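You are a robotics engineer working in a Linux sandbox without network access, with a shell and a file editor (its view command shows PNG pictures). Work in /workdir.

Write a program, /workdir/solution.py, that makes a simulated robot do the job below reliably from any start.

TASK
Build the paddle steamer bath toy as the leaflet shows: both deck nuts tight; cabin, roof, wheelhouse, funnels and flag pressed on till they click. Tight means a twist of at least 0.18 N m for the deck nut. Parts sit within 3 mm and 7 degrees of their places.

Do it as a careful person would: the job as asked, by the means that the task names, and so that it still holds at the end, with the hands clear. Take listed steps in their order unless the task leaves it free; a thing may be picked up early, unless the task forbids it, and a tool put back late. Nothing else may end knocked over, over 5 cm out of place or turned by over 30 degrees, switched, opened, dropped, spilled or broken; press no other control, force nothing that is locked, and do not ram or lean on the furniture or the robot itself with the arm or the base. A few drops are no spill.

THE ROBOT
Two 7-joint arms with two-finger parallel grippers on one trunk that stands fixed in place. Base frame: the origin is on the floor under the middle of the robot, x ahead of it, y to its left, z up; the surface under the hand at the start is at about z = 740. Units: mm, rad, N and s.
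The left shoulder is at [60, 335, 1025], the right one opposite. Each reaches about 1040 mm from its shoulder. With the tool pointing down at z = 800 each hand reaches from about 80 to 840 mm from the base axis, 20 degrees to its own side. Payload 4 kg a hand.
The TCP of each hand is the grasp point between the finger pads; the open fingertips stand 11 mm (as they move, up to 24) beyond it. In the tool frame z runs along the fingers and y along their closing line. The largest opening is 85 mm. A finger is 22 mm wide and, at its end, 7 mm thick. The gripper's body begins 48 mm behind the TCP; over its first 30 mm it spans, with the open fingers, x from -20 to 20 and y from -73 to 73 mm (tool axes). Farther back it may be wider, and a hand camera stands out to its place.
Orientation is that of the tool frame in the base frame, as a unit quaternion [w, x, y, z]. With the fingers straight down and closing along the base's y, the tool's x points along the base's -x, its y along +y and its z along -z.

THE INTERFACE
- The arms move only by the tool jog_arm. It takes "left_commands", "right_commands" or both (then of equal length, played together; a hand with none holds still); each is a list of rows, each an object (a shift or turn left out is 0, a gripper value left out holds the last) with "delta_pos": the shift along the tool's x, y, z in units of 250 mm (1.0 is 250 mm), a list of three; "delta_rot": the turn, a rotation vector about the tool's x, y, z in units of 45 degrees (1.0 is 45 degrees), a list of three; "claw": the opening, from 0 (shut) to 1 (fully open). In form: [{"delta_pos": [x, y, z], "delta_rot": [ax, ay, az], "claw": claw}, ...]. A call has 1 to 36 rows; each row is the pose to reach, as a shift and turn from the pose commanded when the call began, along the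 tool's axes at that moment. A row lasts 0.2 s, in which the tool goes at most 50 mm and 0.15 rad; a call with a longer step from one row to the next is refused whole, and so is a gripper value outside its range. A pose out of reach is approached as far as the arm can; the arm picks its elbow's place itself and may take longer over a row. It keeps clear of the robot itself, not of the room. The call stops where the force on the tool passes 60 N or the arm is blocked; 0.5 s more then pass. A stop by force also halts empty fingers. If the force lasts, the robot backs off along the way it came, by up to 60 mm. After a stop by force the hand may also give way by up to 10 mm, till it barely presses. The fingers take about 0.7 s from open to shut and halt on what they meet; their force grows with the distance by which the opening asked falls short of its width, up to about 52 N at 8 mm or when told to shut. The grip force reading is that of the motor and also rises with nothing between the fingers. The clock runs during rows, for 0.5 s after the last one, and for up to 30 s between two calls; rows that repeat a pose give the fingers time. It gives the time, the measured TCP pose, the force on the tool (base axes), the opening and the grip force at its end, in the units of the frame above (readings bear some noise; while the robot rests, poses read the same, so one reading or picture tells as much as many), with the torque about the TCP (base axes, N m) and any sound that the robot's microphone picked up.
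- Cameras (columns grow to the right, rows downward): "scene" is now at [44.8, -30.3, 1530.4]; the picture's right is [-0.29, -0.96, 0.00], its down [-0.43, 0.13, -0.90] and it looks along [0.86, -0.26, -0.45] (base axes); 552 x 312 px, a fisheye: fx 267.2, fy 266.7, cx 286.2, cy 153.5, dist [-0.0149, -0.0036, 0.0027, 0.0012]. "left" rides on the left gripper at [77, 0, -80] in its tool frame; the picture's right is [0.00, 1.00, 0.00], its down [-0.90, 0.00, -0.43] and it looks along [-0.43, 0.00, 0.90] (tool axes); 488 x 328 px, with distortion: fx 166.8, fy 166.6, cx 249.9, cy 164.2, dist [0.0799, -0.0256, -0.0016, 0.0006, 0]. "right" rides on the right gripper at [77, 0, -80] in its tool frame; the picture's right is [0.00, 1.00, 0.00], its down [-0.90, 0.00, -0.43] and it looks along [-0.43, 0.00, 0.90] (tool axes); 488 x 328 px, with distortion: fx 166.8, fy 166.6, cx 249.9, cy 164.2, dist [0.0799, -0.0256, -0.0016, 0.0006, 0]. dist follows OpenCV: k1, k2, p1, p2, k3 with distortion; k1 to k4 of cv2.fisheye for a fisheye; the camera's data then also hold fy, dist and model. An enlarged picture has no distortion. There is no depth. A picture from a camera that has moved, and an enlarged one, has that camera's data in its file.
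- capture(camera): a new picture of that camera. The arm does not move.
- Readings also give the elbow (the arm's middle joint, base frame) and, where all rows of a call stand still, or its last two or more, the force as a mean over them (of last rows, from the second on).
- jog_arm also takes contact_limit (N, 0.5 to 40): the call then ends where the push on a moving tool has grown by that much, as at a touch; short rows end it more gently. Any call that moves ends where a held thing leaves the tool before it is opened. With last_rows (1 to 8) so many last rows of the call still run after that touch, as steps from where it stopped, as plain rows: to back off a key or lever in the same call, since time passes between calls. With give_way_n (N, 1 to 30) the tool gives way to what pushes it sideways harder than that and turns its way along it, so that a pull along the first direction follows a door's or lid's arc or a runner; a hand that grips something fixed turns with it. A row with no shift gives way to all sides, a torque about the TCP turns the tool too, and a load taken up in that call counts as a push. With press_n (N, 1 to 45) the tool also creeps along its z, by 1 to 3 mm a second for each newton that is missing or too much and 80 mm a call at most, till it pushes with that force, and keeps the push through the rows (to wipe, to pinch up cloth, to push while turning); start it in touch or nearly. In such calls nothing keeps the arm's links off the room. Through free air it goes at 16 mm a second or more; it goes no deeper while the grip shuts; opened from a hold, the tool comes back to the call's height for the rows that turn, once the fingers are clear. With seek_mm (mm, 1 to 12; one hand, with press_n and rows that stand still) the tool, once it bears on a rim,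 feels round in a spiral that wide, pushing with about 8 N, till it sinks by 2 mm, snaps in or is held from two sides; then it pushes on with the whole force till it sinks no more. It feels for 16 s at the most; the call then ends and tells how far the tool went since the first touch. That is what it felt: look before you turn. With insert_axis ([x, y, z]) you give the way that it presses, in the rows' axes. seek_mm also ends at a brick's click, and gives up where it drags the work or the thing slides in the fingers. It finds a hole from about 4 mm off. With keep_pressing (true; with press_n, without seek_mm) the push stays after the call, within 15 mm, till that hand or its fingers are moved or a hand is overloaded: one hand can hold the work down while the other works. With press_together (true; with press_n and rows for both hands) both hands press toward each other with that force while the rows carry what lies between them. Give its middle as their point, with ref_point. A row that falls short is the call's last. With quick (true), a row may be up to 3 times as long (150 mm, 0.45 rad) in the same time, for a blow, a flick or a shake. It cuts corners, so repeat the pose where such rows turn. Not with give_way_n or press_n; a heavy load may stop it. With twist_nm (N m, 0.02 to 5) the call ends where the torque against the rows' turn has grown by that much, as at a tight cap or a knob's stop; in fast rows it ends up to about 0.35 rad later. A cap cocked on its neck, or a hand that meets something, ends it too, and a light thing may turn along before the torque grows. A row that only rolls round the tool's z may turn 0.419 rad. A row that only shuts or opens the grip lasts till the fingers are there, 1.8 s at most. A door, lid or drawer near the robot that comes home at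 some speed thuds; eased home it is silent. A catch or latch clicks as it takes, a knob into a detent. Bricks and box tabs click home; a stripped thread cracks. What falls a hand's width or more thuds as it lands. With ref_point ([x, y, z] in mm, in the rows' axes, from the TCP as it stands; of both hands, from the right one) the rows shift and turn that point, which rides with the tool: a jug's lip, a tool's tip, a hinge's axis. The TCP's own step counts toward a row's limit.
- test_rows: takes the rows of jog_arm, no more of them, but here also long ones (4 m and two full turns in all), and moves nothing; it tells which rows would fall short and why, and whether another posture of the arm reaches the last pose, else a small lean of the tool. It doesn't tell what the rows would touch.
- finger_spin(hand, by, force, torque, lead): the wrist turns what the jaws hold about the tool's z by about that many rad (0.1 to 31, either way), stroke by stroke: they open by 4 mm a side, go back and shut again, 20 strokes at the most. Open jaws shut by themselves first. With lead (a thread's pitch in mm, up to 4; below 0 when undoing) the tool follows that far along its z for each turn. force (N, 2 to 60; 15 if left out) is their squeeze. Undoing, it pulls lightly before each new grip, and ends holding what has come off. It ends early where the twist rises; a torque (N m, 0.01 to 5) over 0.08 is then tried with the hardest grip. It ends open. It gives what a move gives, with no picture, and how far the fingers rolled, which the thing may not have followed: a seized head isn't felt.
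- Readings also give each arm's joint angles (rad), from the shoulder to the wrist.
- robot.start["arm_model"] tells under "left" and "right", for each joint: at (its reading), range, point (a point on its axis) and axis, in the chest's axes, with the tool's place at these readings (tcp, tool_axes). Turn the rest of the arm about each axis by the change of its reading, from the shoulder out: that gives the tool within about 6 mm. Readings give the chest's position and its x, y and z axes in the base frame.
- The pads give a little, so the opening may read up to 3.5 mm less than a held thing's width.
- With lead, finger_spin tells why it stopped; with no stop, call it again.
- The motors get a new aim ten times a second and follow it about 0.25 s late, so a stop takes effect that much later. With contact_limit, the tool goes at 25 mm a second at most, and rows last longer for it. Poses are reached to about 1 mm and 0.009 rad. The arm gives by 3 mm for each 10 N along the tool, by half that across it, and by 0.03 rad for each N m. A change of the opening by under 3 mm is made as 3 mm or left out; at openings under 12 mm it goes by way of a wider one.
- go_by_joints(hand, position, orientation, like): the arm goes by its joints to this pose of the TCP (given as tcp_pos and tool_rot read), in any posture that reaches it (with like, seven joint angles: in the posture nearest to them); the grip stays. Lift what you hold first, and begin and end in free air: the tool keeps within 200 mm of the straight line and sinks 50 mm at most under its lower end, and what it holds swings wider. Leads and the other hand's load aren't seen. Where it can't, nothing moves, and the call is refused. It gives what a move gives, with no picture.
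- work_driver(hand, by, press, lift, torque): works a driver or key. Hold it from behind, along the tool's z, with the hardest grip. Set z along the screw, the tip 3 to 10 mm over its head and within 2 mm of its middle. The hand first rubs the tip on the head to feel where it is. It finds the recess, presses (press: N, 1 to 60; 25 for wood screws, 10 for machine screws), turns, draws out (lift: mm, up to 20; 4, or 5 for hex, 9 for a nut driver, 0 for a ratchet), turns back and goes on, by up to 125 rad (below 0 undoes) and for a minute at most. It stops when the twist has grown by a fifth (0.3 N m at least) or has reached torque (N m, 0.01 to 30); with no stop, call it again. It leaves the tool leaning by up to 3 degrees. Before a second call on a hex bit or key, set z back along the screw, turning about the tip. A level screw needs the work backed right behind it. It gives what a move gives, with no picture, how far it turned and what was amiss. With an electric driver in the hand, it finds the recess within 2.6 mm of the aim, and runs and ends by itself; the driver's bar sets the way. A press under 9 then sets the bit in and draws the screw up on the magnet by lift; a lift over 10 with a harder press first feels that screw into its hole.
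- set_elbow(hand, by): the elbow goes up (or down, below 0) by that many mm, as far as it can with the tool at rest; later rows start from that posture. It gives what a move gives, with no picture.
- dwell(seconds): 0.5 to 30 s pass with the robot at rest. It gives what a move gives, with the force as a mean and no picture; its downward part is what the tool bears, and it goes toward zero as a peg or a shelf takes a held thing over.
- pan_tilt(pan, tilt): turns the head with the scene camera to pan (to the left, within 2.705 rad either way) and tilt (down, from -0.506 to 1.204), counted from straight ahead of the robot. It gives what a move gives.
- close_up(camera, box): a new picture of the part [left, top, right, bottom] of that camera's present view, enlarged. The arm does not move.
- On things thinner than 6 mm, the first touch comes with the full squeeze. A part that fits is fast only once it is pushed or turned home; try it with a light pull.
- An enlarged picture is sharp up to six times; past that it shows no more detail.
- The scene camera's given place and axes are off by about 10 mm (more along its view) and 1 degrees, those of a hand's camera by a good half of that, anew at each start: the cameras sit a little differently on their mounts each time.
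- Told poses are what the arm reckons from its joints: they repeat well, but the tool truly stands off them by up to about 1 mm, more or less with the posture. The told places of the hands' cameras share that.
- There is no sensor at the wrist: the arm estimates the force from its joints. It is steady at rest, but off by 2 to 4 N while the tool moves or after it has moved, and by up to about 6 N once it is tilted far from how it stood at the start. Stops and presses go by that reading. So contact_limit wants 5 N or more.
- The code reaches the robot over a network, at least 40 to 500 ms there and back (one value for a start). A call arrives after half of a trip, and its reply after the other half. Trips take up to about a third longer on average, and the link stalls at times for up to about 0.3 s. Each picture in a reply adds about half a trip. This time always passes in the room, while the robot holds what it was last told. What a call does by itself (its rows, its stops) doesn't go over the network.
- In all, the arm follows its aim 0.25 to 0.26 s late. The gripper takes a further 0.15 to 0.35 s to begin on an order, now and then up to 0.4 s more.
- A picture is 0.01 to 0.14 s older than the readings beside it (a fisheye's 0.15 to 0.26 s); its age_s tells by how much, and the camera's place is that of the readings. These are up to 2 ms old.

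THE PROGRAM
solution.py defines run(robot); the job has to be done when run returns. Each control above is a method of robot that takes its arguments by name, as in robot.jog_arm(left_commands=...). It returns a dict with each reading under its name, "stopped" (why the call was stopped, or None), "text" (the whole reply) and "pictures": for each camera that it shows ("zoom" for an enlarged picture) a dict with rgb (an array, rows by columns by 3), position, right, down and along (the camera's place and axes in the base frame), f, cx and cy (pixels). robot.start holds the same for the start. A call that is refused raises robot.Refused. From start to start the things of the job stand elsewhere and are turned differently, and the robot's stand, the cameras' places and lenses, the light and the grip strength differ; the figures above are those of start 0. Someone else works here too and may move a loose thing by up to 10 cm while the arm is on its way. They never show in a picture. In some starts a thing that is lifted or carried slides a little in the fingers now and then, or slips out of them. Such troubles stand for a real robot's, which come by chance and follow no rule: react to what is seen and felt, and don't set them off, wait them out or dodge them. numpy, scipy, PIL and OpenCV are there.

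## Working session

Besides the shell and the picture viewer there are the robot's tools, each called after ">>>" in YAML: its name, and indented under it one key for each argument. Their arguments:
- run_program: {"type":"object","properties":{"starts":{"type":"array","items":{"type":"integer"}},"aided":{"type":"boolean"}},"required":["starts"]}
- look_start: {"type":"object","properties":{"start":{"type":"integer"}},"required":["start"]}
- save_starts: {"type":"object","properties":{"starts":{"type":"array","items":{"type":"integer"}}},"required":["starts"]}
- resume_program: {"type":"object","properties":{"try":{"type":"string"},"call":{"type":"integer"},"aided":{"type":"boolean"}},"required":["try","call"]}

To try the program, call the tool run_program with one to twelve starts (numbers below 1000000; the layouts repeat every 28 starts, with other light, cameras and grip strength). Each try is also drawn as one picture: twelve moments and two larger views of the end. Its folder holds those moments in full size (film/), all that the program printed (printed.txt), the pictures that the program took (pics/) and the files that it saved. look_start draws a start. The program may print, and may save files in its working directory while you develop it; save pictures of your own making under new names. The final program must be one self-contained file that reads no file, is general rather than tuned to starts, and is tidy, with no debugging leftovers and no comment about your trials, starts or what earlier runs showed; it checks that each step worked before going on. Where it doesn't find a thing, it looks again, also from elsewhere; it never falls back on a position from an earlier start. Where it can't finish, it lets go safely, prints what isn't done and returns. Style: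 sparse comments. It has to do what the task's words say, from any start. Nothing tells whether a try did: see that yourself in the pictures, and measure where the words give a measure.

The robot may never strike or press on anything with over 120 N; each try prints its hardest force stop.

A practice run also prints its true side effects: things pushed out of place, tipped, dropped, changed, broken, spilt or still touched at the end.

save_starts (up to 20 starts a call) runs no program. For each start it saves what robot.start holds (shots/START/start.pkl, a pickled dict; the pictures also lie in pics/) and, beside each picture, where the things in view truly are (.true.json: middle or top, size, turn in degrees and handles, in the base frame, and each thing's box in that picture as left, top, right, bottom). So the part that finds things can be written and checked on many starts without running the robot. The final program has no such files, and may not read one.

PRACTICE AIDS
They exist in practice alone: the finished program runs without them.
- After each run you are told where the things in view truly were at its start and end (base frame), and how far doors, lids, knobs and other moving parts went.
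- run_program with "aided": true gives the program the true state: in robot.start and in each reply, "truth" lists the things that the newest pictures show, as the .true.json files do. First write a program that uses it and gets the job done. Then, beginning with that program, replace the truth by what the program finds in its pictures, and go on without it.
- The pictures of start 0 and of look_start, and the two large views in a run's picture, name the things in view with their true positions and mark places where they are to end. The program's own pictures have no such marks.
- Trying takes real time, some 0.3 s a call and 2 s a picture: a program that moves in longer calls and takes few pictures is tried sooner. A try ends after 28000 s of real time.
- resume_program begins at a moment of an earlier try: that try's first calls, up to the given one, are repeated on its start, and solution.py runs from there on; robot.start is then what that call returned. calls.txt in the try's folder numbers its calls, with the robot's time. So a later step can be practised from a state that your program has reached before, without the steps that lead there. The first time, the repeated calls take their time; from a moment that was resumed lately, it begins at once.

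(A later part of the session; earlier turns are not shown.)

```bash
cd /workdir && ls && wc -l src/*
```

```text
an1.py
build.py
cal1.pkl
cal1.py
cal2.py
cal3.pkl
cal3.py
cal4.py
ed.py
exp
lg.sh
lib.py
mos.py
pf.py
pics
rect.py
runs
shape.json
shapes.py
shots
showlog.py
solution.py
src
start0
t1.py
t2.py
t3.py
t_survey.py
tab.py
ts.sh
vf.py
  214 src/a_geom.py
  202 src/b_parts.py
  324 src/c_vision.py
  188 src/d_robot.py
  181 src/e_plan.py
  216 src/f_work.py
  129 src/g_build.py
   60 src/z_dev.py
 1514 total
```

```bash
cd /workdir && cat src/a_geom.py src/b_parts.py
```

```text
"""Builds the paddle steamer bath toy with two arms.

Every part has a model made of convex solids. The models serve to find the parts in the
pictures, to measure them on the table and in the fingers, and to plan clear grasps.
"""
import collections
import functools
import itertools

import cv2
import numpy as np
from scipy.optimize import least_squares
from scipy.spatial import ConvexHull, KDTree
from scipy.spatial.transform import Rotation

inv = np.linalg.inv
norm = np.linalg.norm


# ---------------------------------------------------------------- poses

def shift(x=0.0, y=0.0, z=0.0):
    pose = np.eye(4)
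    pose[:3, 3] = x, y, z
    return pose


def twist(vector):
    """Pose from three shifts (mm) and a rotation vector (rad)."""
    pose = shift(*vector[:3])
    pose[:3, :3] = cv2.Rodrigues(np.array(vector[3:6], float))[0]
    return pose


def untwist(pose):
    return np.r_[pose[:3, 3], Rotation.from_matrix(pose[:3, :3]).as_rotvec()]


def rx(degrees):
    return twist([0, 0, 0, np.radians(degrees), 0, 0])


def ry(degrees):
    return twist([0, 0, 0, 0, np.radians(degrees), 0])


def rz(degrees):
    return twist([0, 0, 0, 0, 0, np.radians(degrees)])


def apply(pose, points):
    return np.asarray(points, float) @ pose[:3, :3].T + pose[:3, 3]


def unit(v):
    return v / np.maximum(norm(v, axis=-1, keepdims=True), 1e-12)


def wrap(degrees):
    return (degrees + 180) % 360 - 180


def heading(v):
    return np.degrees(np.arctan2(v[1], v[0]))


def angle(a, b):
    return np.degrees(np.arccos(np.clip(np.dot(a, b), -1, 1)))


def lean(pose):
    return angle(pose[:3, 2], [0, 0, 1])


def turn_between(a, b):
    return np.degrees(np.arccos(np.clip((np.sum(a[:3, :3] * b[:3, :3]) - 1) / 2, -1, 1)))


def ramp(x, low, high):
    return np.clip((x - low) / (high - low), 0, 1)


# ---------------------------------------------------------------- models

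def grid(*axes):
    return np.array(list(itertools.product(*axes)), float)


def box(x0, x1, y0, y1, z0, z1):
    return grid((x0, x1), (y0, y1), (z0, z1))


def ring(radius, z, x=0.0, y=0.0, sides=28):
    a = np.arange(sides) * 2 * np.pi / sides
    return np.c_[x + radius * np.cos(a), y + radius * np.sin(a), np.full(sides, float(z))]


def lathe(profile, x=0.0, y=0.0):
    return np.vstack([ring(radius, z, x, y) for radius, z in profile])


def rod(radius, z0, z1, x=0.0, y=0.0):
    return lathe([(radius, z0), (radius, z1)], x, y)


def level(outline, z):
    return np.c_[outline, np.full(len(outline), float(z))]


class Model:
    """Convex solids, each (colour, corners), and marks, each (colour, loop).

    A mark is the rim of a hole or a patch. It runs anticlockwise as seen from outside,
    and its colour is the one around it. A solid without a colour is not looked for in pictures.
    """

    def __init__(self, solids, marks=(), spacing=2.0, rounding=0.0):
        self.solids, self.marks = solids, marks
        self.rounding = np.broadcast_to(rounding, len(solids))
        self.corners = np.vstack([points for _, points in solids])
        hulls = [ConvexHull(points) for _, points in solids]
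        planes = [h.equations[np.unique(h.equations.round(4) + 0.0, axis=0, return_index=True)[1]] for h in hulls]
        self.planes = np.vstack(planes)
        self.first = np.cumsum([0] + [len(p) for p in planes[:-1]])
        self.centre, self.half = (self.corners.min(0) + self.corners.max(0)) / 2, np.ptp(self.corners, axis=0) / 2
        self.radius = norm(self.corners - self.centre, axis=1).max()
        self._sample_edges(hulls, spacing)
        self.cloud = self._sample_faces(hulls, max(3.0, spacing))

    def _sample_edges(self, hulls, spacing):
        edges = []
        for (colour, points), hull, rounding in zip(self.solids, hulls, self.rounding):
            normals = hull.equations[:, :3]
            for i, k in zip(*np.nonzero(hull.neighbors > np.arange(len(normals))[:, None])):
                j = hull.neighbors[i, k]
                if normals[i] @ normals[j] < 0.9995:
                    edges.append((*points[np.delete(hull.simplices[i], k)], normals[i], normals[j], colour, False, rounding))
        for colour, loop in self.marks:
            normal = unit(np.cross(loop[1] - loop[0], loop[2] - loop[1]))
            for a, b in zip(loop, np.roll(loop, -1, 0)):
                edges.append((a, b, normal, unit(np.cross(normal, b - a)), colour, True, 0))
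        a, b, n1, n2, colour, mark, rounding = map(np.array, zip(*edges))
        count = np.maximum(1, np.round(norm(b - a, axis=1) / spacing)).astype(int)
        i = np.repeat(np.arange(len(a)), count)
        points = a[i] + (b - a)[i] * np.concatenate([(np.arange(n) + 0.5) / n for n in count])[:, None]
        exposed = np.ones(len(i), bool)
        for n, other in ((n1[i], n2[i]), (n2[i], n1[i])):
            inward = unit(n * np.sum(n * other, 1, keepdims=True) - other)
            exposed &= self.distance(points + 0.3 * inward + 0.05 * n) > 0.01
        keep = (exposed | mark[i]) & np.array([c is not None for c in colour])[i]
        i = i[keep]
        self.points, self.tangents, self.lengths = points[keep], unit(b - a)[i], (norm(b - a, axis=1) / count)[i]
        self.n1, self.n2, self.colours, self.is_mark = n1[i], n2[i], colour[i], mark[i]
        cosines = np.sum(self.n1 * self.n2, 1, keepdims=True)
        self.sharp, self.fillets = cosines[:, 0] < 0.6, rounding[i, None]
        self.cores = self.points - self.fillets * (self.n1 + self.n2) / np.maximum(1 + cosines, 0.5)

    def _sample_faces(self, hulls, spacing):
        cloud = [self.corners]
        for hull in hulls:
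            for a, b, c in hull.points[hull.simplices]:
                u, v = np.meshgrid(np.linspace(0, 1, 2 + int(norm(b - a) / spacing)),
                                   np.linspace(0, 1, 2 + int(norm(c - a) / spacing)))
                inside = u + v <= 1.001
                cloud.append(a + np.outer(u[inside], b - a) + np.outer(v[inside], c - a))
        cloud = np.vstack(cloud)
        return cloud[np.unique(np.round(cloud / spacing), axis=0, return_index=True)[1]]

    def distance(self, points):
        """Lower bound of each point's distance from the model, below zero inside it."""
        heights = points @ self.planes[:, :3].T + self.planes[:, 3]
        return np.maximum.reduceat(heights, self.first, axis=1).min(1)

    def clearance(self, pose, cloud, enough):
        local = (cloud - pose[:3, 3]) @ pose[:3, :3]
        near = local[(np.abs(local - self.centre) < self.half + enough).all(1)]
        return min(enough, self.distance(near).min()) if len(near) else enough

    def hides(self, points, eye, grow=-0.03):
        heights = points @ self.planes[:, :3].T + self.planes[:, 3] - grow
        rates = (eye - points) @ self.planes[:, :3].T + 1e-9
        t = -heights / rates
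        enter = np.maximum.reduceat(np.where(rates < 0, t, 0), self.first, axis=1)
        leave = np.minimum.reduceat(np.where(rates > 0, t, 1), self.first, axis=1)
        return (np.maximum(enter, 0) < np.minimum(leave, 1)).any(1)

    def edges_seen(self, eye, most=1500):
        """Indices of the edge samples seen from eye, and which of them are outlines."""
        sight = unit(eye - self.points)
        d1, d2 = np.sum(sight * self.n1, 1), np.sum(sight * self.n2, 1)
        outline = (d1 * d2 < 0) & ~self.is_mark
        crease = np.where(self.is_mark, d1 > 0.15, self.sharp & (np.minimum(d1, d2) > 0.15))
        i = np.nonzero(outline | crease)[0]
        i = i[::1 + len(i) // most]
        i = i[~self.hides(self.points[i], eye)]
        return i, outline[i] | self.is_mark[i]


def tip(opening):
    """How far the fingertips stand beyond the TCP."""
    return np.sqrt(57 ** 2 - (opening / 2 - 6) ** 2) - 33


@functools.lru_cache(None)
def gripper(opening):
    y, z = opening / 2, tip(opening)
    finger = [box(-11, 11, y, y + 7, z - 37.5, z), box(-9, 9, y + 1, y + 13.5, z - 42, z - 6),
              box(-14, 14, y + 1, y + 32, z - 62, z - 42),
              np.vstack([box(-14, 14, y + 18, y + 32, z - 55, z - 43), box(-14, 14, 48 + y / 5, 64 + y / 5, -85, -62)]),
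              np.vstack([box(-20, 20, y + 1, y + 15, z - 48, z - 36), box(-20, 20, 5, 22, -80, -70)])]
    body = [np.vstack([box(-20, 20, -25, 25, -80, -62), box(-24, 24, -44, 44, -100, -82)]), rod(40, -140, -93),
            rod(47, -350, -138), box(-58, -33, -22, 22, -122, -77), box(35, 102, -17, 17, -120, -82),
            box(35, 88, -48, 48, -168, -133)]
    return Model([(None, p) for p in finger + [p * [1, -1, 1] for p in finger] + body], spacing=12)


# ---------------------------------------------------------------- the kit (x runs from bow to stern)

def inset(outline, by):
    ahead = unit(np.roll(outline, -1, 0) - outline)[:, ::-1] * [-1, 1]
    behind = np.roll(ahead, 1, 0)
    return outline + (ahead + behind) * by / (1 + np.sum(ahead * behind, 1, keepdims=True))


def walls(bottom, top, height, thickness):
    ribs = np.stack([level(bottom, 0), level(inset(bottom, thickness), 0),
                     level(top, height), level(inset(top, thickness), height)], 1)
    return [np.vstack(pair) for pair in zip(ribs, np.roll(ribs, -1, 0))]


def on_side(azimuth, distance, loop):
    return apply(rz(azimuth) @ shift(0, -distance) @ rx(90), loop)


HALF_PLAN = np.array([(-125, 16), (-100, 32), (-65, 45), (110, 45), (130, 35), (140, 16)], float)
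PLAN = np.vstack([[(-140, 0)], HALF_PLAN * [1, -1], HALF_PLAN[::-1]])
STUDS = (-72, 102)


def hull_model():
    keel = PLAN * [0.83, 0.86]
    red = [np.vstack([level(keel, 0), level(keel + (PLAN - keel) / 7, 6)]), rod(7.4, 24, 40, 149)]
    for wall in walls(keel, PLAN, 42, 4.1):
        if np.ptp(wall[:, 0]) < 100:
            red.append(wall)
            continue
        fore, aft = wall[wall[:, 0] < 0], wall[wall[:, 0] > 0]
        notch = [fore * [0, 1, 1] + [x, 0, 0] for x in (25.5, 34.5)]
        sill = [np.vstack([rib[:2], rib[:2] + (rib[2:] - rib[:2]) * 29 / 42]) for rib in notch]
        red += [np.vstack([fore, notch[0]]), np.vstack([aft, notch[1]]), np.vstack(sill)]
    for s in (1, -1):
        red += [box(-56.5, 10.5, 18.4 * s, 21.5 * s, 1, 14), box(-23 + 30.4 * s, -23 + 33.5 * s, -21.5, 21.5, 1, 14)]
    red += [rod(6.1, 1, 42, x) for x in STUDS]
    studs = [("white", lathe([(4.1, 42), (4.1, 57.5), (3, 60)], x)) for x in STUDS]
    return Model([("red", p) for p in red] + studs, [("red", ring(4.65, 40, 149))], 3)


def tray(name, colour, fixtures):
    turns = np.radians([90 * corner + step for corner in range(4) for step in (1, 30, 60, 89)])
    circle = np.c_[np.cos(turns), np.sin(turns)]
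    outline = np.sign(circle) * [127, 102] + 18 * circle
    model = Model([(colour, np.vstack([level(inset(outline, 2), 0), level(outline, 11)]))], spacing=5)
    model.sharp[:] = False
    rim = [(colour, p) for p in walls(outline, outline, 11, 4)]
    return Kind(name, model, yaws=30, obstacle=Model(rim + [(None, p) for p in fixtures], spacing=3))


def pinch(centre, width, depth, frames=(np.eye(4),), cost=0.0, final=True):
    """Grasps across the y of each frame, from all round, with the fingertips depth beyond centre.

    Only a final grasp may put the part in its place.
    """
    back = shift(0, 0, depth - tip(width))
    return [Grasp(shift(*centre) @ frame @ ry(tilt) @ rx(180) @ rz(flip) @ back, width, cost, final)
            for frame in frames for tilt in range(0, 360, 10) for flip in (0, 180)]


class Kind:
    """A sort of thing. turns leave it unchanged; each of downs may point down when it rests."""

    def __init__(self, name, model, turns=(np.eye(4),), downs=((0, 0, -1),), grasps=(), yaws=180, obstacle=None):
        self.name, self.model, self.turns, self.grasps, self.yaws = name, model, np.array(turns), grasps, yaws
        self.obstacle = obstacle or model
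        self.paint = model.solids[0][0]
        self.rests = []
        for down in downs:
            rest = twist(np.r_[0, 0, 0, Rotation.align_vectors([[0, 0, -1]], [down])[0].as_rotvec()])
            self.rests.append(shift(*-apply(rest, model.centre)[:2], -apply(rest, model.corners)[:, 2].min()) @ rest)

    def resting_poses(self, step):
        """The different ways to rest at the origin, step degrees apart."""
        poses = []
        for rest in self.rests:
            alike = np.sum((rest @ self.turns @ inv(rest))[:, 2, 2] > 0.999)
            span = 360 / alike if alike < 8 else step
            poses += [rz(yaw) @ rest for yaw in np.arange(0, span - 1e-6, step) if abs(wrap(yaw)) <= self.yaws]
        return poses

    def rests_as_usual(self, pose):
        return np.max((self.rests[0] @ self.turns)[:, 2, :3] @ pose[2, :3]) > 0.9

    def steady(self, rest):
        corners = apply(rest, self.model.corners)
        return np.ptp(corners[corners[:, 2] < 0.6, :2], axis=0).max() > 0.4 * corners[:, 2].max()

    def settled(self, pose, floor):
        """The resting pose closest to pose."""
        ups = np.vstack([(rest @ self.turns)[:, 2, :3] for rest in self.rests]) @ pose[:3, :3].T
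        up, centre = ups[np.argmax(ups[:, 2])], apply(pose, self.model.centre)
        pose = twist(np.r_[centre, unit(np.cross(up, [0, 0, 1])) * np.arccos(min(up[2], 1))]) @ shift(*-centre) @ pose
        return shift(z=floor - apply(pose, self.model.corners)[:, 2].min()) @ pose

    def matched(self, pose, other):
        """Like nearest, but a round part is spun to match exactly."""
        pose = self.nearest(pose, other)
        return pose @ rz(heading((inv(pose) @ other)[:3, 0])) if len(self.turns) >= len(ROUND) else pose

    def nearest(self, pose, other):
        """Of the poses that look like pose, the one turned least from other."""
        alike = pose @ self.turns
        return alike[np.argmax(np.sum(alike[:, :3, :3] * other[:3, :3], (1, 2)))]


Grasp = collections.namedtuple("Grasp", "tool width cost final")
TRAY_FLOOR = 4
ROUND = [rz(a) for a in range(0, 360, 15)]
ACROSS = ROUND[:12]
HALF_TURN = [rz(0), rz(180)]
END_OR_SIDE = [(0, 0, -1), (1, 0, 0), (0, 0, 1)]
ANY_FACE = [(0, 0, -1), (0, 1, 0), (1, 0, 0), (0, 0, 1)]

GREEN_TRAY = tray("green tray", "tray", [
    rod(7, 1, 18, 40, -88), rod(7, 1, 40, -98, -86), rod(3, 1, 18, -45, -30), rod(4, 1, 11, -108, -34)])
GREY_TRAY = tray("grey tray", "grey", [box(x - 10, x + 10, y - 2, y + 2, 1, 10) for x in (-12, 102) for y in (-77, -43)])
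LEAFLET = Kind("leaflet", Model([("white", apply(ry(30), box(0, 3, -210, 210, 3, 95)))], spacing=6), yaws=30, obstacle=Model(
    [(None, np.vstack([box(2, 195, -217, 217, 0, 1), box(155, 195, -217, 217, 264, 265)]))], spacing=6))

HULL = Kind("hull", hull_model(), grasps=[
    g for s in (1, -1) for g in pinch((6, 41.5 * s, 32), 4, 10, [rx(-8.5 * s)])])
BALLAST = Kind(
    "ballast block", Model([("grey", box(-30, 30, -18, 18, -13, 13))], rounding=0.8),
    HALF_TURN + [rx(180), ry(180)], ANY_FACE[:3],
    pinch((0, 0, 0), 36, 2) + pinch((0, 0, 0), 60, 2, [rz(90)], 1, False) + pinch((0, 0, 0), 26, 2, [rx(90)], 1, False))
AXLE = Kind(
    "paddle wheel axle", Model([("yellow", rod(28.7, 46.8, 67)), ("yellow", rod(28.7, -67, -46.8)),
                                ("white", rod(4.1, -69, 69)), ("white", rod(8.1, -24, 24))]),
    ROUND + [turn @ rx(180) for turn in ROUND], [(1, 0, 0), (0, 0, -1)], pinch((0, 0, 0), 16, 10, ACROSS))
DECK = Kind(
    "deck", Model([("cream", np.vstack([level(PLAN, 3.5), level(PLAN, 4)])), ("cream", box(-31, 61.4, -22.2, 22.2, 3.6, 16)),
                   ("cream", rod(7.6, 3.6, 20, -111)), (None, np.vstack([level(inset(PLAN, 0.3), z) for z in (0, 3.2)]))],
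                  [("cream", ring(4.4, 4, x)) for x in STUDS] + [("cream", ring(4.4, 20, -111))], 3, (0, 0.8, 0, 0)),
    grasps=pinch((15, 0, 10), 44, 4.5) + pinch((-15, 0, 10), 44, 4.5, cost=1))
NUT = Kind(
    "deck nut", Model([("blue", lathe([(13.45, 0), (13.45, 12), (11, 16.4)]))], [("blue", ring(4.5, 0)[::-1])], 1.5),
    ROUND, END_OR_SIDE, pinch((0, 0, 7), 27, 4, ACROSS))
CABIN = Kind(
    "cabin", Model([("white", box(-50, 50, -26, 26, 0, 30)), ("white", box(-46.1, 46.1, -22.2, 22.2, 2, 36))],
                   [("yellow", on_side(a, 26.4, ring(5, 0, x, 18, 16))) for a in (0, 180) for x in (-33, -11, 11, 33)],
                   rounding=(1.8, 0.3)),
    HALF_TURN, ANY_FACE,
    pinch((0, 0, 16), 52, 6) + pinch((30, 0, 16), 52, 6, cost=1) + pinch((-30, 0, 16), 52, 6, cost=1)
    + pinch((0, 0, 16.3), 57.7, 3.6, [rx(20), rx(-20)], 3, False))
ROOF = Kind(
    "cabin roof", Model([("blue", box(-50, 50, -26, 26, 0, 11)), ("blue", box(-44.1, -22.9, -12.5, 12.5, 2, 19))]
                        + [("blue", lathe([(8, 2), (8, 19.5), (7, 21)], x)) for x in (2, 34)], rounding=(1.5, 1, 0, 0)),
    downs=[(0, 0, -1), (0, 0, 1)],
    grasps=pinch((0, 0, 6), 52, 4.5) + pinch((25, 0, 6), 52, 4.5, cost=1) + pinch((-25, 0, 6), 52, 4.5, cost=1)
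    + pinch((2, 0, 16), 16, 3.5, ACROSS[::3], 2))
WHEELHOUSE = Kind(
    "wheelhouse", Model([("yellow", box(-14, 14, -16, 16, 0, 26))],
                        [("yellow", on_side(a + b, d, level([(-w, 13), (w, 13), (w, 22), (-w, 22)], 0.2)))
                         for a, d, w in ((0, 16, 10), (90, 14, 12)) for b in (0, 180)], 1.5, 2),
    HALF_TURN, ANY_FACE,
    pinch((0, 0, 13), 32, 6) + pinch((0, 0, 13), 28, 6, [rz(90)]) + pinch((0, 0, 13), 26, 6, [rx(90)], 1, False)
    + pinch((0, 0, 13), 39, 6, [rz(15), rz(-15)], 3, False) + pinch((0, 0, 13), 36, 6, [rz(75), rz(105)], 3, False))
FUNNEL = Kind(
    "funnel", Model([("red", rod(11.4, 0, 34.8)), ("dark", rod(12.05, 34.8, 44))],
                    [("dark", ring(8.4, 44)), ("red", ring(8.4, 0)[::-1])], 1.5),
    ROUND, END_OR_SIDE, pinch((0, 0, 22), 23, 7, ACROSS) + pinch((0, 0, 33), 24, 7, ACROSS, 0.5))
MAST = Kind(
    "mast", Model([("white", rod(6.2, 15, 60.2)), ("white", lathe([(4.1, 60.2), (4.1, 81.6), (3.4, 82.6)])),
                   ("white", lathe([(3.1, 82.6), (3.1, 97), (2.4, 98)])), ("white", lathe([(3.3, 0), (4.1, 1), (4.1, 15)]))], spacing=1.5),
    ROUND, END_OR_SIDE[:2], pinch((0, 0, 48), 12, 5, ACROSS))
BASKET = Kind(
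    "lookout basket", Model([("red", lathe([(10, 0), (12, 2.2), (12.15, 14)]))], [("red", ring(10.1, 14)), ("red", ring(4.5, 0)[::-1])], 1.5),
    ROUND, END_OR_SIDE, pinch((0, 0, 7), 24, 4.5, ACROSS))
FLAG = Kind(
    "flag", Model([("green", lathe([(6.15, 0), (6.15, 19.1), (4.15, 22)])),
                   ("green", np.array([(x, y, z) for y in (1, -1) for x, z in ((5, 4), (5, 20), (26, 12))], float))],
                  [("green", ring(3.4, 0)[::-1])], 1.2),
    downs=[(0, 0, -1), (0.2, 0.98, 0), (0.2, -0.98, 0)],
    grasps=pinch((0, 0, 12), 12, 6) + [g for s in (1, -1) for g in pinch((9.6, -2 * s, 12), 32, 5.7, [rz(-11.5 * s)], 1)])
RUDDER = Kind(
    "rudder", Model([("yellow", lathe([(7.25, 0), (7.25, 14.1), (4.9, 16.1)])), ("yellow", lathe([(2.9, -18), (4.05, -16.7), (4.05, 1)])),
                     ("yellow", box(9.6, 29.9, -1.8, 1.8, -33.8, 2)), ("yellow", box(4, 16, -1.8, 1.8, 0.5, 7))], (), 1.5, (0, 0, 0.9, 0.4)),
    downs=[(0, 0, -1), (0.18, 0.98, 0), (0.18, -0.98, 0)],
    grasps=pinch((0, 0, 8), 14, 5) + [g for s in (1, -1) for g in pinch((11.1, -2 * s, 3), 37, 6.5, [rz(-10.5 * s)], 1)])

# entry: how far above its place a part first meets its host. swing: how far it may be set on askew and turned afterwards.
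Step = collections.namedtuple("Step", "kind place host entry fastening swing", defaults=(None, 0))
STEPS = [
    Step(BALLAST, shift(-23, 0, 18), HULL, 9),
    Step(AXLE, shift(30, 0, 33) @ rx(90), HULL, 38),
    Step(DECK, shift(0, 0, 42), HULL, 18),
    Step(NUT, shift(STUDS[1], 0, 46), HULL, 14, "screw"),
    Step(NUT, shift(STUDS[0], 0, 46), HULL, 14, "screw"),
    Step(CABIN, shift(15, 0, 46), DECK, 12, "click"),
    Step(ROOF, shift(15, 0, 76), CABIN, 6, "click"),
    Step(WHEELHOUSE, shift(-19, 0, 87), ROOF, 8, "click"),
    Step(FUNNEL, shift(17, 0, 87), ROOF, 10, "click"),
    Step(FUNNEL, shift(49, 0, 87), ROOF, 10, "click"),
    Step(MAST, shift(-111, 0, 47), DECK, 15),
    Step(BASKET, shift(-111, 0, 107.2), MAST, 38),
    Step(FLAG, shift(-111, 0, 129.6), MAST, 15.4, "click", 180),
    Step(RUDDER, shift(149, 0, 40), HULL, 18, None, 60),
]
```

```bash
cd /workdir && cat src/c_vision.py
```

```text
# ---------------------------------------------------------------- measuring in pictures

def colour_map(rgb, name):
    """How well each pixel (0 to 1) suits a paint."""
    r, g, b = np.moveaxis(rgb, -1, 0)
    top = np.maximum(np.maximum(r, g), b)
    scale = top + 20
    spread = (top - np.minimum(np.minimum(r, g), b)) / scale
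    if name == "red":
        return ramp((r - np.maximum(g, b)) / scale, 0.10, 0.26) * ramp((g - b) / (np.abs(r - b) + 1), 0.45, 0.3)
    if name == "blue":
        return ramp((b - r) / scale, 0.12, 0.3) * ramp((b - g) / scale, 0.0, 0.08)
    if name == "yellow":
        return ramp((np.minimum(r, g) - b) / scale, 0.2, 0.34) * ramp((r - g) / scale, -0.05, 0.0)
    if name == "green":
        lead = g - np.maximum(r, b)
        return ramp(lead / np.sqrt(scale), 2.9, 4.0)
    if name == "tray":
        return ramp((g - r) / scale, 0.09, 0.17) * ramp((g - b) / scale, 0.0, 0.06)
    if name == "cream":
        return ramp((r - b) / scale, 0.035, 0.075) * ramp((r - g) / scale, -0.015, 0.008) * ramp((r - g) / scale, 0.22, 0.14) * ramp(top, 70, 120)
    if name == "white":
        tinge = (g - (r + b) / 2) / scale
        return (ramp(spread, 0.18, 0.08) * ramp(tinge, 0.045, 0.02) * ramp(top, 80, 140)
                + ramp(spread, 0.24, 0.16) * ramp(tinge, 0.13, 0.08) * ramp(top, 40, 80)) / 2
    if name == "grey":
        return ramp(spread, 0.2, 0.1) * ramp((g - (r + b) / 2) / scale, 0.06, 0.02) * ramp(top, 250, 170)
    return ramp(spread, 0.3, 0.15) * ramp(top, 130, 80)


class View:
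    """An undistorted picture and the pose of its camera."""

    def __init__(self, picture, mount=np.eye(4), gains=1.0):
        axes = Rotation.from_matrix(np.c_[picture["right"], picture["down"], picture["along"]])
        self.told = twist(np.r_[picture["position"], axes.as_rotvec()])
        self.pose = self.told @ mount
        self.f = picture["f"]
        self.middle = np.array([picture["cx"], picture["cy"]])
        self.rgb = cv2.GaussianBlur((picture["rgb"] * gains).astype(np.float32), (0, 0), 0.7)
        self.lab = cv2.cvtColor(np.minimum(self.rgb / 255, 1), cv2.COLOR_RGB2Lab)
        self.size = np.array(self.rgb.shape[1::-1])
        self.blockers = []
        self._maps = {}

    def colour(self, name):
        if name not in self._maps:
            self._maps[name] = colour_map(self.rgb, name).astype(np.float32)
        return self._maps[name]

    def local(self, points):
        return (points - self.pose[:3, 3]) @ self.pose[:3, :3]

    def project(self, points):
        p = self.local(points)
        return p[..., :2] / np.maximum(p[..., 2:], 1.0) * self.f + self.middle

    def on_level(self, pixels, z):
        flat = (np.asarray(pixels, float) - self.middle) / self.f
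        rays = flat @ self.pose[:3, :2].T + self.pose[:3, 2]
        return self.pose[:3, 3] + rays * (z - self.pose[2, 3]) / np.minimum(rays[..., 2:], -1e-3)

    def edges(self, model, pose, most=1500):
        """A model's edge samples: their indices, whether they are outlines, their points and their normals in the picture."""
        eye = apply(inv(pose), self.pose[:3, 3])
        i, outline = model.edges_seen(eye, most)
        across = np.cross(model.tangents[i], unit(eye - model.points[i]))
        outward = np.where(model.is_mark[i, None], model.n2[i], model.n1[i] + model.n2[i])
        across *= np.sign(np.sum(across * outward, 1, keepdims=True) + 1e-9)
        points = model.cores[i] + model.fillets[i] * unit(np.where(outline[:, None], across, outward))
        normals = unit((across @ pose[:3, :3].T @ self.pose[:3, :3])[:, :2])
        keep = norm(across, axis=1) > 0.3
        return i[keep], outline[keep], points[keep], normals[keep]

    def covered(self, things):
        mask = np.zeros(self.rgb.shape[:2], np.uint8)
        for model, pose in [*self.blockers, *things]:
            for _, corners in model.solids:
                corners = apply(pose, corners)
                if self.local(corners)[:, 2].min() > 10:
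                    cv2.fillConvexPoly(mask, cv2.convexHull(self.project(corners).round().astype(np.int32)), 1)
        return cv2.dilate(mask, np.ones((3, 3)))

    def shows(self, points, others=(), border=4):
        pixels = self.project(points)
        seen = ((pixels > border) & (pixels < self.size - 1 - border)).all(1)
        for model, pose in [*self.blockers, *others]:
            back = inv(pose)
            eye, p = apply(back, self.pose[:3, 3]), apply(back, points)
            near = seen & (norm(np.cross(model.centre - eye, unit(p - eye)), axis=1) < model.radius + 1)
            if near.any():
                seen[near] = ~model.hides(p[near], eye + 30 * unit(p[near] - eye), 0.6)
        return seen


def sample(image, pixels):
    pixels = pixels.astype(np.float32)
    return cv2.remap(image, pixels[..., 0], pixels[..., 1], cv2.INTER_LINEAR, borderMode=cv2.BORDER_REPLICATE)


class Edges:
    """For each model edge that a view should show, the picture's edge within reach (mm) of it."""

    def __init__(self, view, model, pose, reach, others=()):
        self.view = view
        index, outline, points, normals = view.edges(model, pose)
        seen = view.shows(apply(pose, points), others)
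        index, self.outline, self.points, self.normals = index[seen], outline[seen], points[seen], normals[seen]
        self.count, self.share = seen.sum(), seen.sum() / max(len(seen), 1)
        sight = unit(apply(inv(pose), view.pose[:3, 3]) - self.points)
        self.lengths = model.lengths[index] * norm(np.cross(sight, model.tangents[index]), axis=1)
        self.tolerance = 0.35 + 0.6 * model.fillets[index, 0] * ~self.outline
        if self.count:
            self.mm = np.median(view.local(apply(pose, self.points))[:, 2]) / view.f
            self._search(view.project(apply(pose, self.points)), model.colours[index], max(reach / self.mm, 2.0))

    def _search(self, pixels, colours, reach):
        step = max(1.0, reach / 24)
        n = int(np.ceil(reach / step)) + 3
        offsets = np.arange(-n, n + 1) * step
        lines = pixels[:, None] + offsets[None, :, None] * self.normals[:, None]
        along = (self.normals[:, ::-1] * [1, -1])[:, None]
        lab = sum(sample(self.view.lab, lines + k * along) for k in (-1.5, 0, 1.5)) / 3
        paint = np.zeros(lines.shape[:2], np.float32)
        for name in set(colours):
            paint[colours == name] = sample(self.view.colour(name), lines[colours == name])
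        slope = norm(lab[:, 2:] - lab[:, :-2], axis=2)
        before, here, after = slope[:, 1:-3], slope[:, 2:-2], slope[:, 3:-1]
        inside, outside = (paint[:, :-6] + paint[:, 1:-5]) / 2, (paint[:, 5:-1] + paint[:, 6:]) / 2
        suits = np.where(self.outline[:, None], 0.2 + 0.3 * inside + 0.5 * np.maximum(inside - outside, -0.2),
                         0.1 + 0.3 * np.minimum(inside, outside))
        strength = here ** 2 / (here ** 2 + 25) * (0.7 + 0.3 * ramp(here, 5, 40)) * suits * ((here >= before) & (here > after))
        offsets = offsets[3:-3]
        best = (np.arange(len(pixels)), np.argmax(strength * np.exp(-0.7 * (offsets / reach) ** 2), axis=1))
        fine = 0.5 * (after - before)[best] / np.maximum((2 * here - before - after)[best], 1e-6)
        self.pixels = pixels + self.normals * (offsets[best[1]] + step * np.clip(fine, -0.5, 0.5))[:, None]
        self.weights, self.paint, self.contrast = strength[best], inside[best], (inside - outside)[best][self.outline]

    def errors(self, pose, swell):
        """Misfits in pixels, and how they grow as the points move."""
        p = self.view.local(apply(pose, self.points))
        flat = p[:, :2] / p[:, 2:]
        misfit = np.sum((flat * self.view.f + self.view.middle - self.pixels) * self.normals, 1)
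        gradient = np.c_[self.normals, -np.sum(flat * self.normals, 1)] * self.view.f / p[:, 2:]
        return misfit + self.outline * swell, gradient @ self.view.pose[:3, :3].T


class Fit:
    """A pose fitted to views. slack: how far (mm, degrees) it may leave the guess, along and about the axes of pivot."""

    def __init__(self, model, guess, views, slack, reach=6.0, others=(), pivot=None):
        pivot = shift(*apply(guess, model.centre)) if pivot is None else pivot
        self.task = model, views, slack, reach, others, pivot
        start = inv(pivot) @ guess
        # The seventh unknown is how far glare has swollen the outline.
        slack = np.r_[slack[:3], np.radians(slack[3:]), 0.4]
        change = np.zeros(7)
        self.pose, self.score, self.share, self.evidence, self.contrast = guess, 0.0, 0.0, 0.0, 0.0
        self.change = change  # DEV
        for span in np.r_[reach, np.geomspace(reach, 0.8, 2 + int(np.log2(reach)))]:
            found = [e for e in (Edges(v, model, self.pose, span, others) for v in views) if e.count]
            if not found:
                return
            for soft in (0.5, 0.3, 0.2, 0.15):
                normal, pull = np.diag(slack ** -2.0), change * slack ** -2.0
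                for edges in found:
                    misfit, gradient = edges.errors(self.pose, change[6])
                    gradient = gradient @ pivot[:3, :3]
                    arms = apply(twist(change) @ start, edges.points) - change[:3]
                    jacobian = np.c_[gradient, np.cross(arms, gradient), edges.outline]
                    scale = max(soft * span / edges.mm, 0.6)
                    weights = edges.weights / (1 + (misfit / scale / 1.5) ** 2) ** 2 / scale ** 2 * min(1, 100 / edges.count)
                    normal += jacobian.T @ (jacobian * weights[:, None])
                    pull += jacobian.T @ (misfit * weights)
                change = change - np.linalg.solve(normal, pull)
                self.pose = pivot @ twist(change) @ start
        agree = [(np.abs(e.errors(self.pose, change[6])[0]) < np.maximum(1.0, e.tolerance / e.mm)) * ramp(e.weights, 0.02, 0.12)
                 * (0.3 + 0.7 * e.paint) for e in found]
        self.share = max(e.share for e in found)
        lengths = np.concatenate([e.lengths for e in found])
        self.score = np.average(np.concatenate(agree), weights=lengths)
        self.evidence = (self.score - 0.35) * lengths.sum()
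        self.contrast = np.concatenate([[0]] + [e.contrast for e in found]).mean()
        self.change = change * [1, 1, 1, 57.3, 57.3, 57.3, 1]  # DEV

    def improved(self, nudges, enough=0.8):
        """Starts afresh from nudged poses (in the pivot's axes) for as long as that fits clearly better."""
        model, views, slack, reach, others, pivot = self.task
        if self.score >= enough:
            return self
        best = max((Fit(model, pivot @ nudge @ inv(pivot) @ self.pose, views, slack, reach, others, pivot) for nudge in nudges),
                   key=lambda fit: fit.merit)
        return best.improved(nudges, enough) if best.merit > self.merit + 0.03 else self

    @property
    def merit(self):
        return self.score * (0.6 + 0.4 * self.share) * ramp(self.share, 0, 0.15)


def stitch(pictures, f):
    """One picture from enlarged ones that a camera took without moving."""
    low = np.min([[-p["cx"] / p["f"], -p["cy"] / p["f"]] for p in pictures], 0)
    high = np.max([(np.array(p["rgb"].shape[1::-1]) - [p["cx"], p["cy"]]) / p["f"] for p in pictures], 0)
    size = tuple(((high - low) * f).astype(int))
    total = np.zeros((*size[::-1], 4), np.float32)
    for p in pictures:
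        k = f / p["f"]
        rows, columns = (np.minimum(np.arange(n), np.arange(n)[::-1]) for n in p["rgb"].shape[:2])
        warp = np.c_[k * np.eye(2), -low * f - k * np.array([p["cx"], p["cy"]])]
        rgb = cv2.warpAffine(p["rgb"], warp, size, flags=cv2.INTER_CUBIC).astype(np.float32)
        weight = cv2.warpAffine(np.minimum.outer(rows, columns).astype(np.float32), warp, size)[..., None]
        both = (weight[..., 0] > 2) & (total[..., 3] > 2)
        if both.any():
            rgb *= np.median(total[both, :3] / total[both, 3:] / (rgb[both] + 0.5), 0)
        total += np.dstack([rgb * weight, weight])
    return dict(pictures[0], rgb=total[..., :3] / (total[..., 3:] + 1e-6), f=f, cx=-low[0] * f, cy=-low[1] * f)


class Window:
    """A shrunk patch of a view, in which a model's edges are slid about to find where they match."""

    def __init__(self, view, hidden, pixel, shrink, slide, radius):
        self.view, self.pixel, self.shrink, self.slide = view, pixel, shrink, int(slide / shrink) + 1
        self.half = self.slide + int(1.5 * radius / shrink) + 3
        lab = self._cut(view.lab)
        self.slopes = [cv2.Sobel(lab, -1, 1, 0) / 4, cv2.Sobel(lab, -1, 0, 1) / 4]
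        self.open = self._cut((hidden == 0).astype(np.float32))
        self.paint = functools.cache(lambda colour: self._cut(view.colour(colour)))
        self.response = functools.cache(self._response)

    def _cut(self, image):
        side = 2 * self.half + 1
        whole = int(round(side * self.shrink))
        patch = cv2.warpAffine(image, np.c_[np.eye(2), (whole - 1) / 2 - self.pixel], (whole, whole))
        return cv2.resize(patch, (side, side), interpolation=cv2.INTER_AREA)

    def _response(self, colour, outline, sector):
        c, s = np.cos(sector * np.pi / 8), np.sin(sector * np.pi / 8)
        across = np.sum((c * self.slopes[0] + s * self.slopes[1]) ** 2, 2)
        total = np.sum(self.slopes[0] ** 2 + self.slopes[1] ** 2, 2)
        inside, outside = (np.roll(self.paint(colour), (round(k * s), round(k * c)), (0, 1)) for k in (1.9, -1.9))
        suits = 0.1 + 0.4 * inside + 0.5 * np.maximum(inside - outside, -0.2) if outline else 0.4 * np.minimum(inside, outside)
        response = (across ** 2 / (total + 25) / (total + 0.1) * suits).astype(np.float32)
        response = 0.8 * cv2.dilate(response, np.ones((3, 3))) + 0.2 * response
        return np.dstack([response * self.open, (1 if outline else 0.4) * self.open])

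    def match(self, model, pose):
        """The best score for the pose when it is slid about, and the pose there."""
        i, outline, points, normals = self.view.edges(model, pose, 120)
        pixels = self.view.project(apply(pose, points))
        side = 2 * self.slide + 1
        corners = np.clip(((pixels - self.pixel) / self.shrink).round().astype(int) + self.half - self.slide,
                          0, 2 * (self.half - self.slide))
        sectors = np.round(np.arctan2(normals[:, 1], normals[:, 0]) * 8 / np.pi).astype(int) % 16
        sums = sum(self.response(colour, edge, sector)[v:v + side, u:u + side]
                   for colour, edge, sector, (u, v) in zip(model.colours[i], outline, sectors, corners))
        most = np.sum(np.where(outline, 1, 0.4))
        _, score, _, place = cv2.minMaxLoc(sums[..., 0] / np.maximum(0.7 * sums[..., 1] + 0.3 * most, 0.7 * most))
        centre = apply(pose, model.centre)
        moved = self.view.on_level(self.view.project(centre) + (np.array(place) - self.slide) * self.shrink, centre[2])
        return score, shift(*moved - centre) @ pose


def search(view, kind, region, floor, others=(), hints=()):
    """The best fit for a thing that rests with its middle in region (x0, x1, y0, y1), or None."""
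    model = kind.model
    grain = np.clip(model.radius / 22, 0.9, 4.0)
    poses = kind.resting_poses(np.clip(np.degrees(3 * grain / model.radius), 4, 10))
    hidden = view.covered(others)
    height = floor(np.zeros(3)) + min(rest[2] @ np.r_[model.centre, 1] for rest in poses)
    raster = np.stack(np.meshgrid(*map(np.arange, view.size)), -1)
    painted = cv2.morphologyEx(((view.colour(kind.paint) > 0.7) & (hidden == 0)).astype(np.uint8), cv2.MORPH_OPEN, np.ones((2, 2)))
    painted[painted > 0] = within(view.on_level(raster[painted > 0], height), region, model.radius)
    count, labels = cv2.connectedComponents(cv2.morphologyEx(painted, cv2.MORPH_CLOSE, np.ones((5, 5))))
    sizes = np.sort(np.ptp(model.solids[0][1], axis=0))
    matches = []
    for label in 1 + np.argsort(-np.bincount(labels.ravel())[1:])[:8]:
        pixels = raster[labels == label]
        mm = view.local(view.on_level(pixels.mean(0), height))[2] / view.f
        if len(pixels) * mm ** 2 < 0.15 * sizes[1] * sizes[2]:
            continue
        radius = model.radius / mm
        slide = np.minimum(np.abs(np.ptp(pixels, axis=0) / 2 - 0.6 * radius) + 0.6 * radius, 400)
        steps = np.ceil(slide / max(0.1 * view.f, 0.9 * radius)).astype(int)
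        for cell in np.ndindex(*steps):
            pixel = (pixels.min(0) + pixels.max(0)) / 2 + slide * ((2 * np.array(cell) + 1) / steps - 1)
            window = Window(view, hidden, pixel, grain / mm, np.max(slide / steps), radius)
            for rest in poses:
                x, y, _ = view.on_level(pixel, floor(np.zeros(3)) + rest[2] @ np.r_[model.centre, 1])
                matches.append(window.match(model, shift(x, y, floor(np.array([x, y, 0]))) @ rest))
    chosen = {True: [], False: []}
    for score, pose in sorted((m for m in matches if m[0] > 0.2), key=lambda m: -m[0]):
        centre, rivals = apply(pose, model.centre), chosen[bool(kind.rests_as_usual(pose))]
        if len(rivals) == 7 or not within(centre, region):
            continue
        new = all(norm(centre - apply(p, model.centre)) > 0.4 * model.radius or turn_between(kind.nearest(pose, p), p) > 25 for p in rivals)
        if new and all(other.clearance(at, apply(pose, model.cloud), 0) > -9 for other, at in others):
            rivals.append(pose)
    fits = [Fit(model, pose, [view], (10, 10, 1, 2, 2, 10), 2.5 * grain, others) for pose in [*hints, *chosen[True], *chosen[False]]]

    def belief(fit):
        pixels = view.project(apply(fit.pose, view.edges(model, fit.pose, 200)[2]))
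        return fit.merit ** 2 * (1.5 - sample(hidden.astype(np.float32), pixels[None]).mean()) * (0.6 + fit.contrast)

    def sight(fit):
        return view.on_level(view.project(apply(fit.pose, model.centre)), height)

    def detail(fit):
        return fit.evidence * (1.25 if kind.rests_as_usual(fit.pose) else 1)

    if not fits:
        return None
    # Belief tells where the thing is. The pose there that explains most edges tells how it rests.
    nudges = [shift(*offset) for offset in ring(3 * grain, 0, sides=6)]
    fits += [fit.improved(nudges) for fit in sorted(fits, key=belief)[-3:]]
    place = sight(max(fits, key=belief))
    return max((fit for fit in fits if norm(sight(fit) - place) < 0.6 * model.radius), key=detail)


def within(points, region, margin=0.0):
    x, y = points[..., 0], points[..., 1]
    return (x > region[0] - margin) & (x < region[1] + margin) & (y > region[2] - margin) & (y < region[3] + margin)
```

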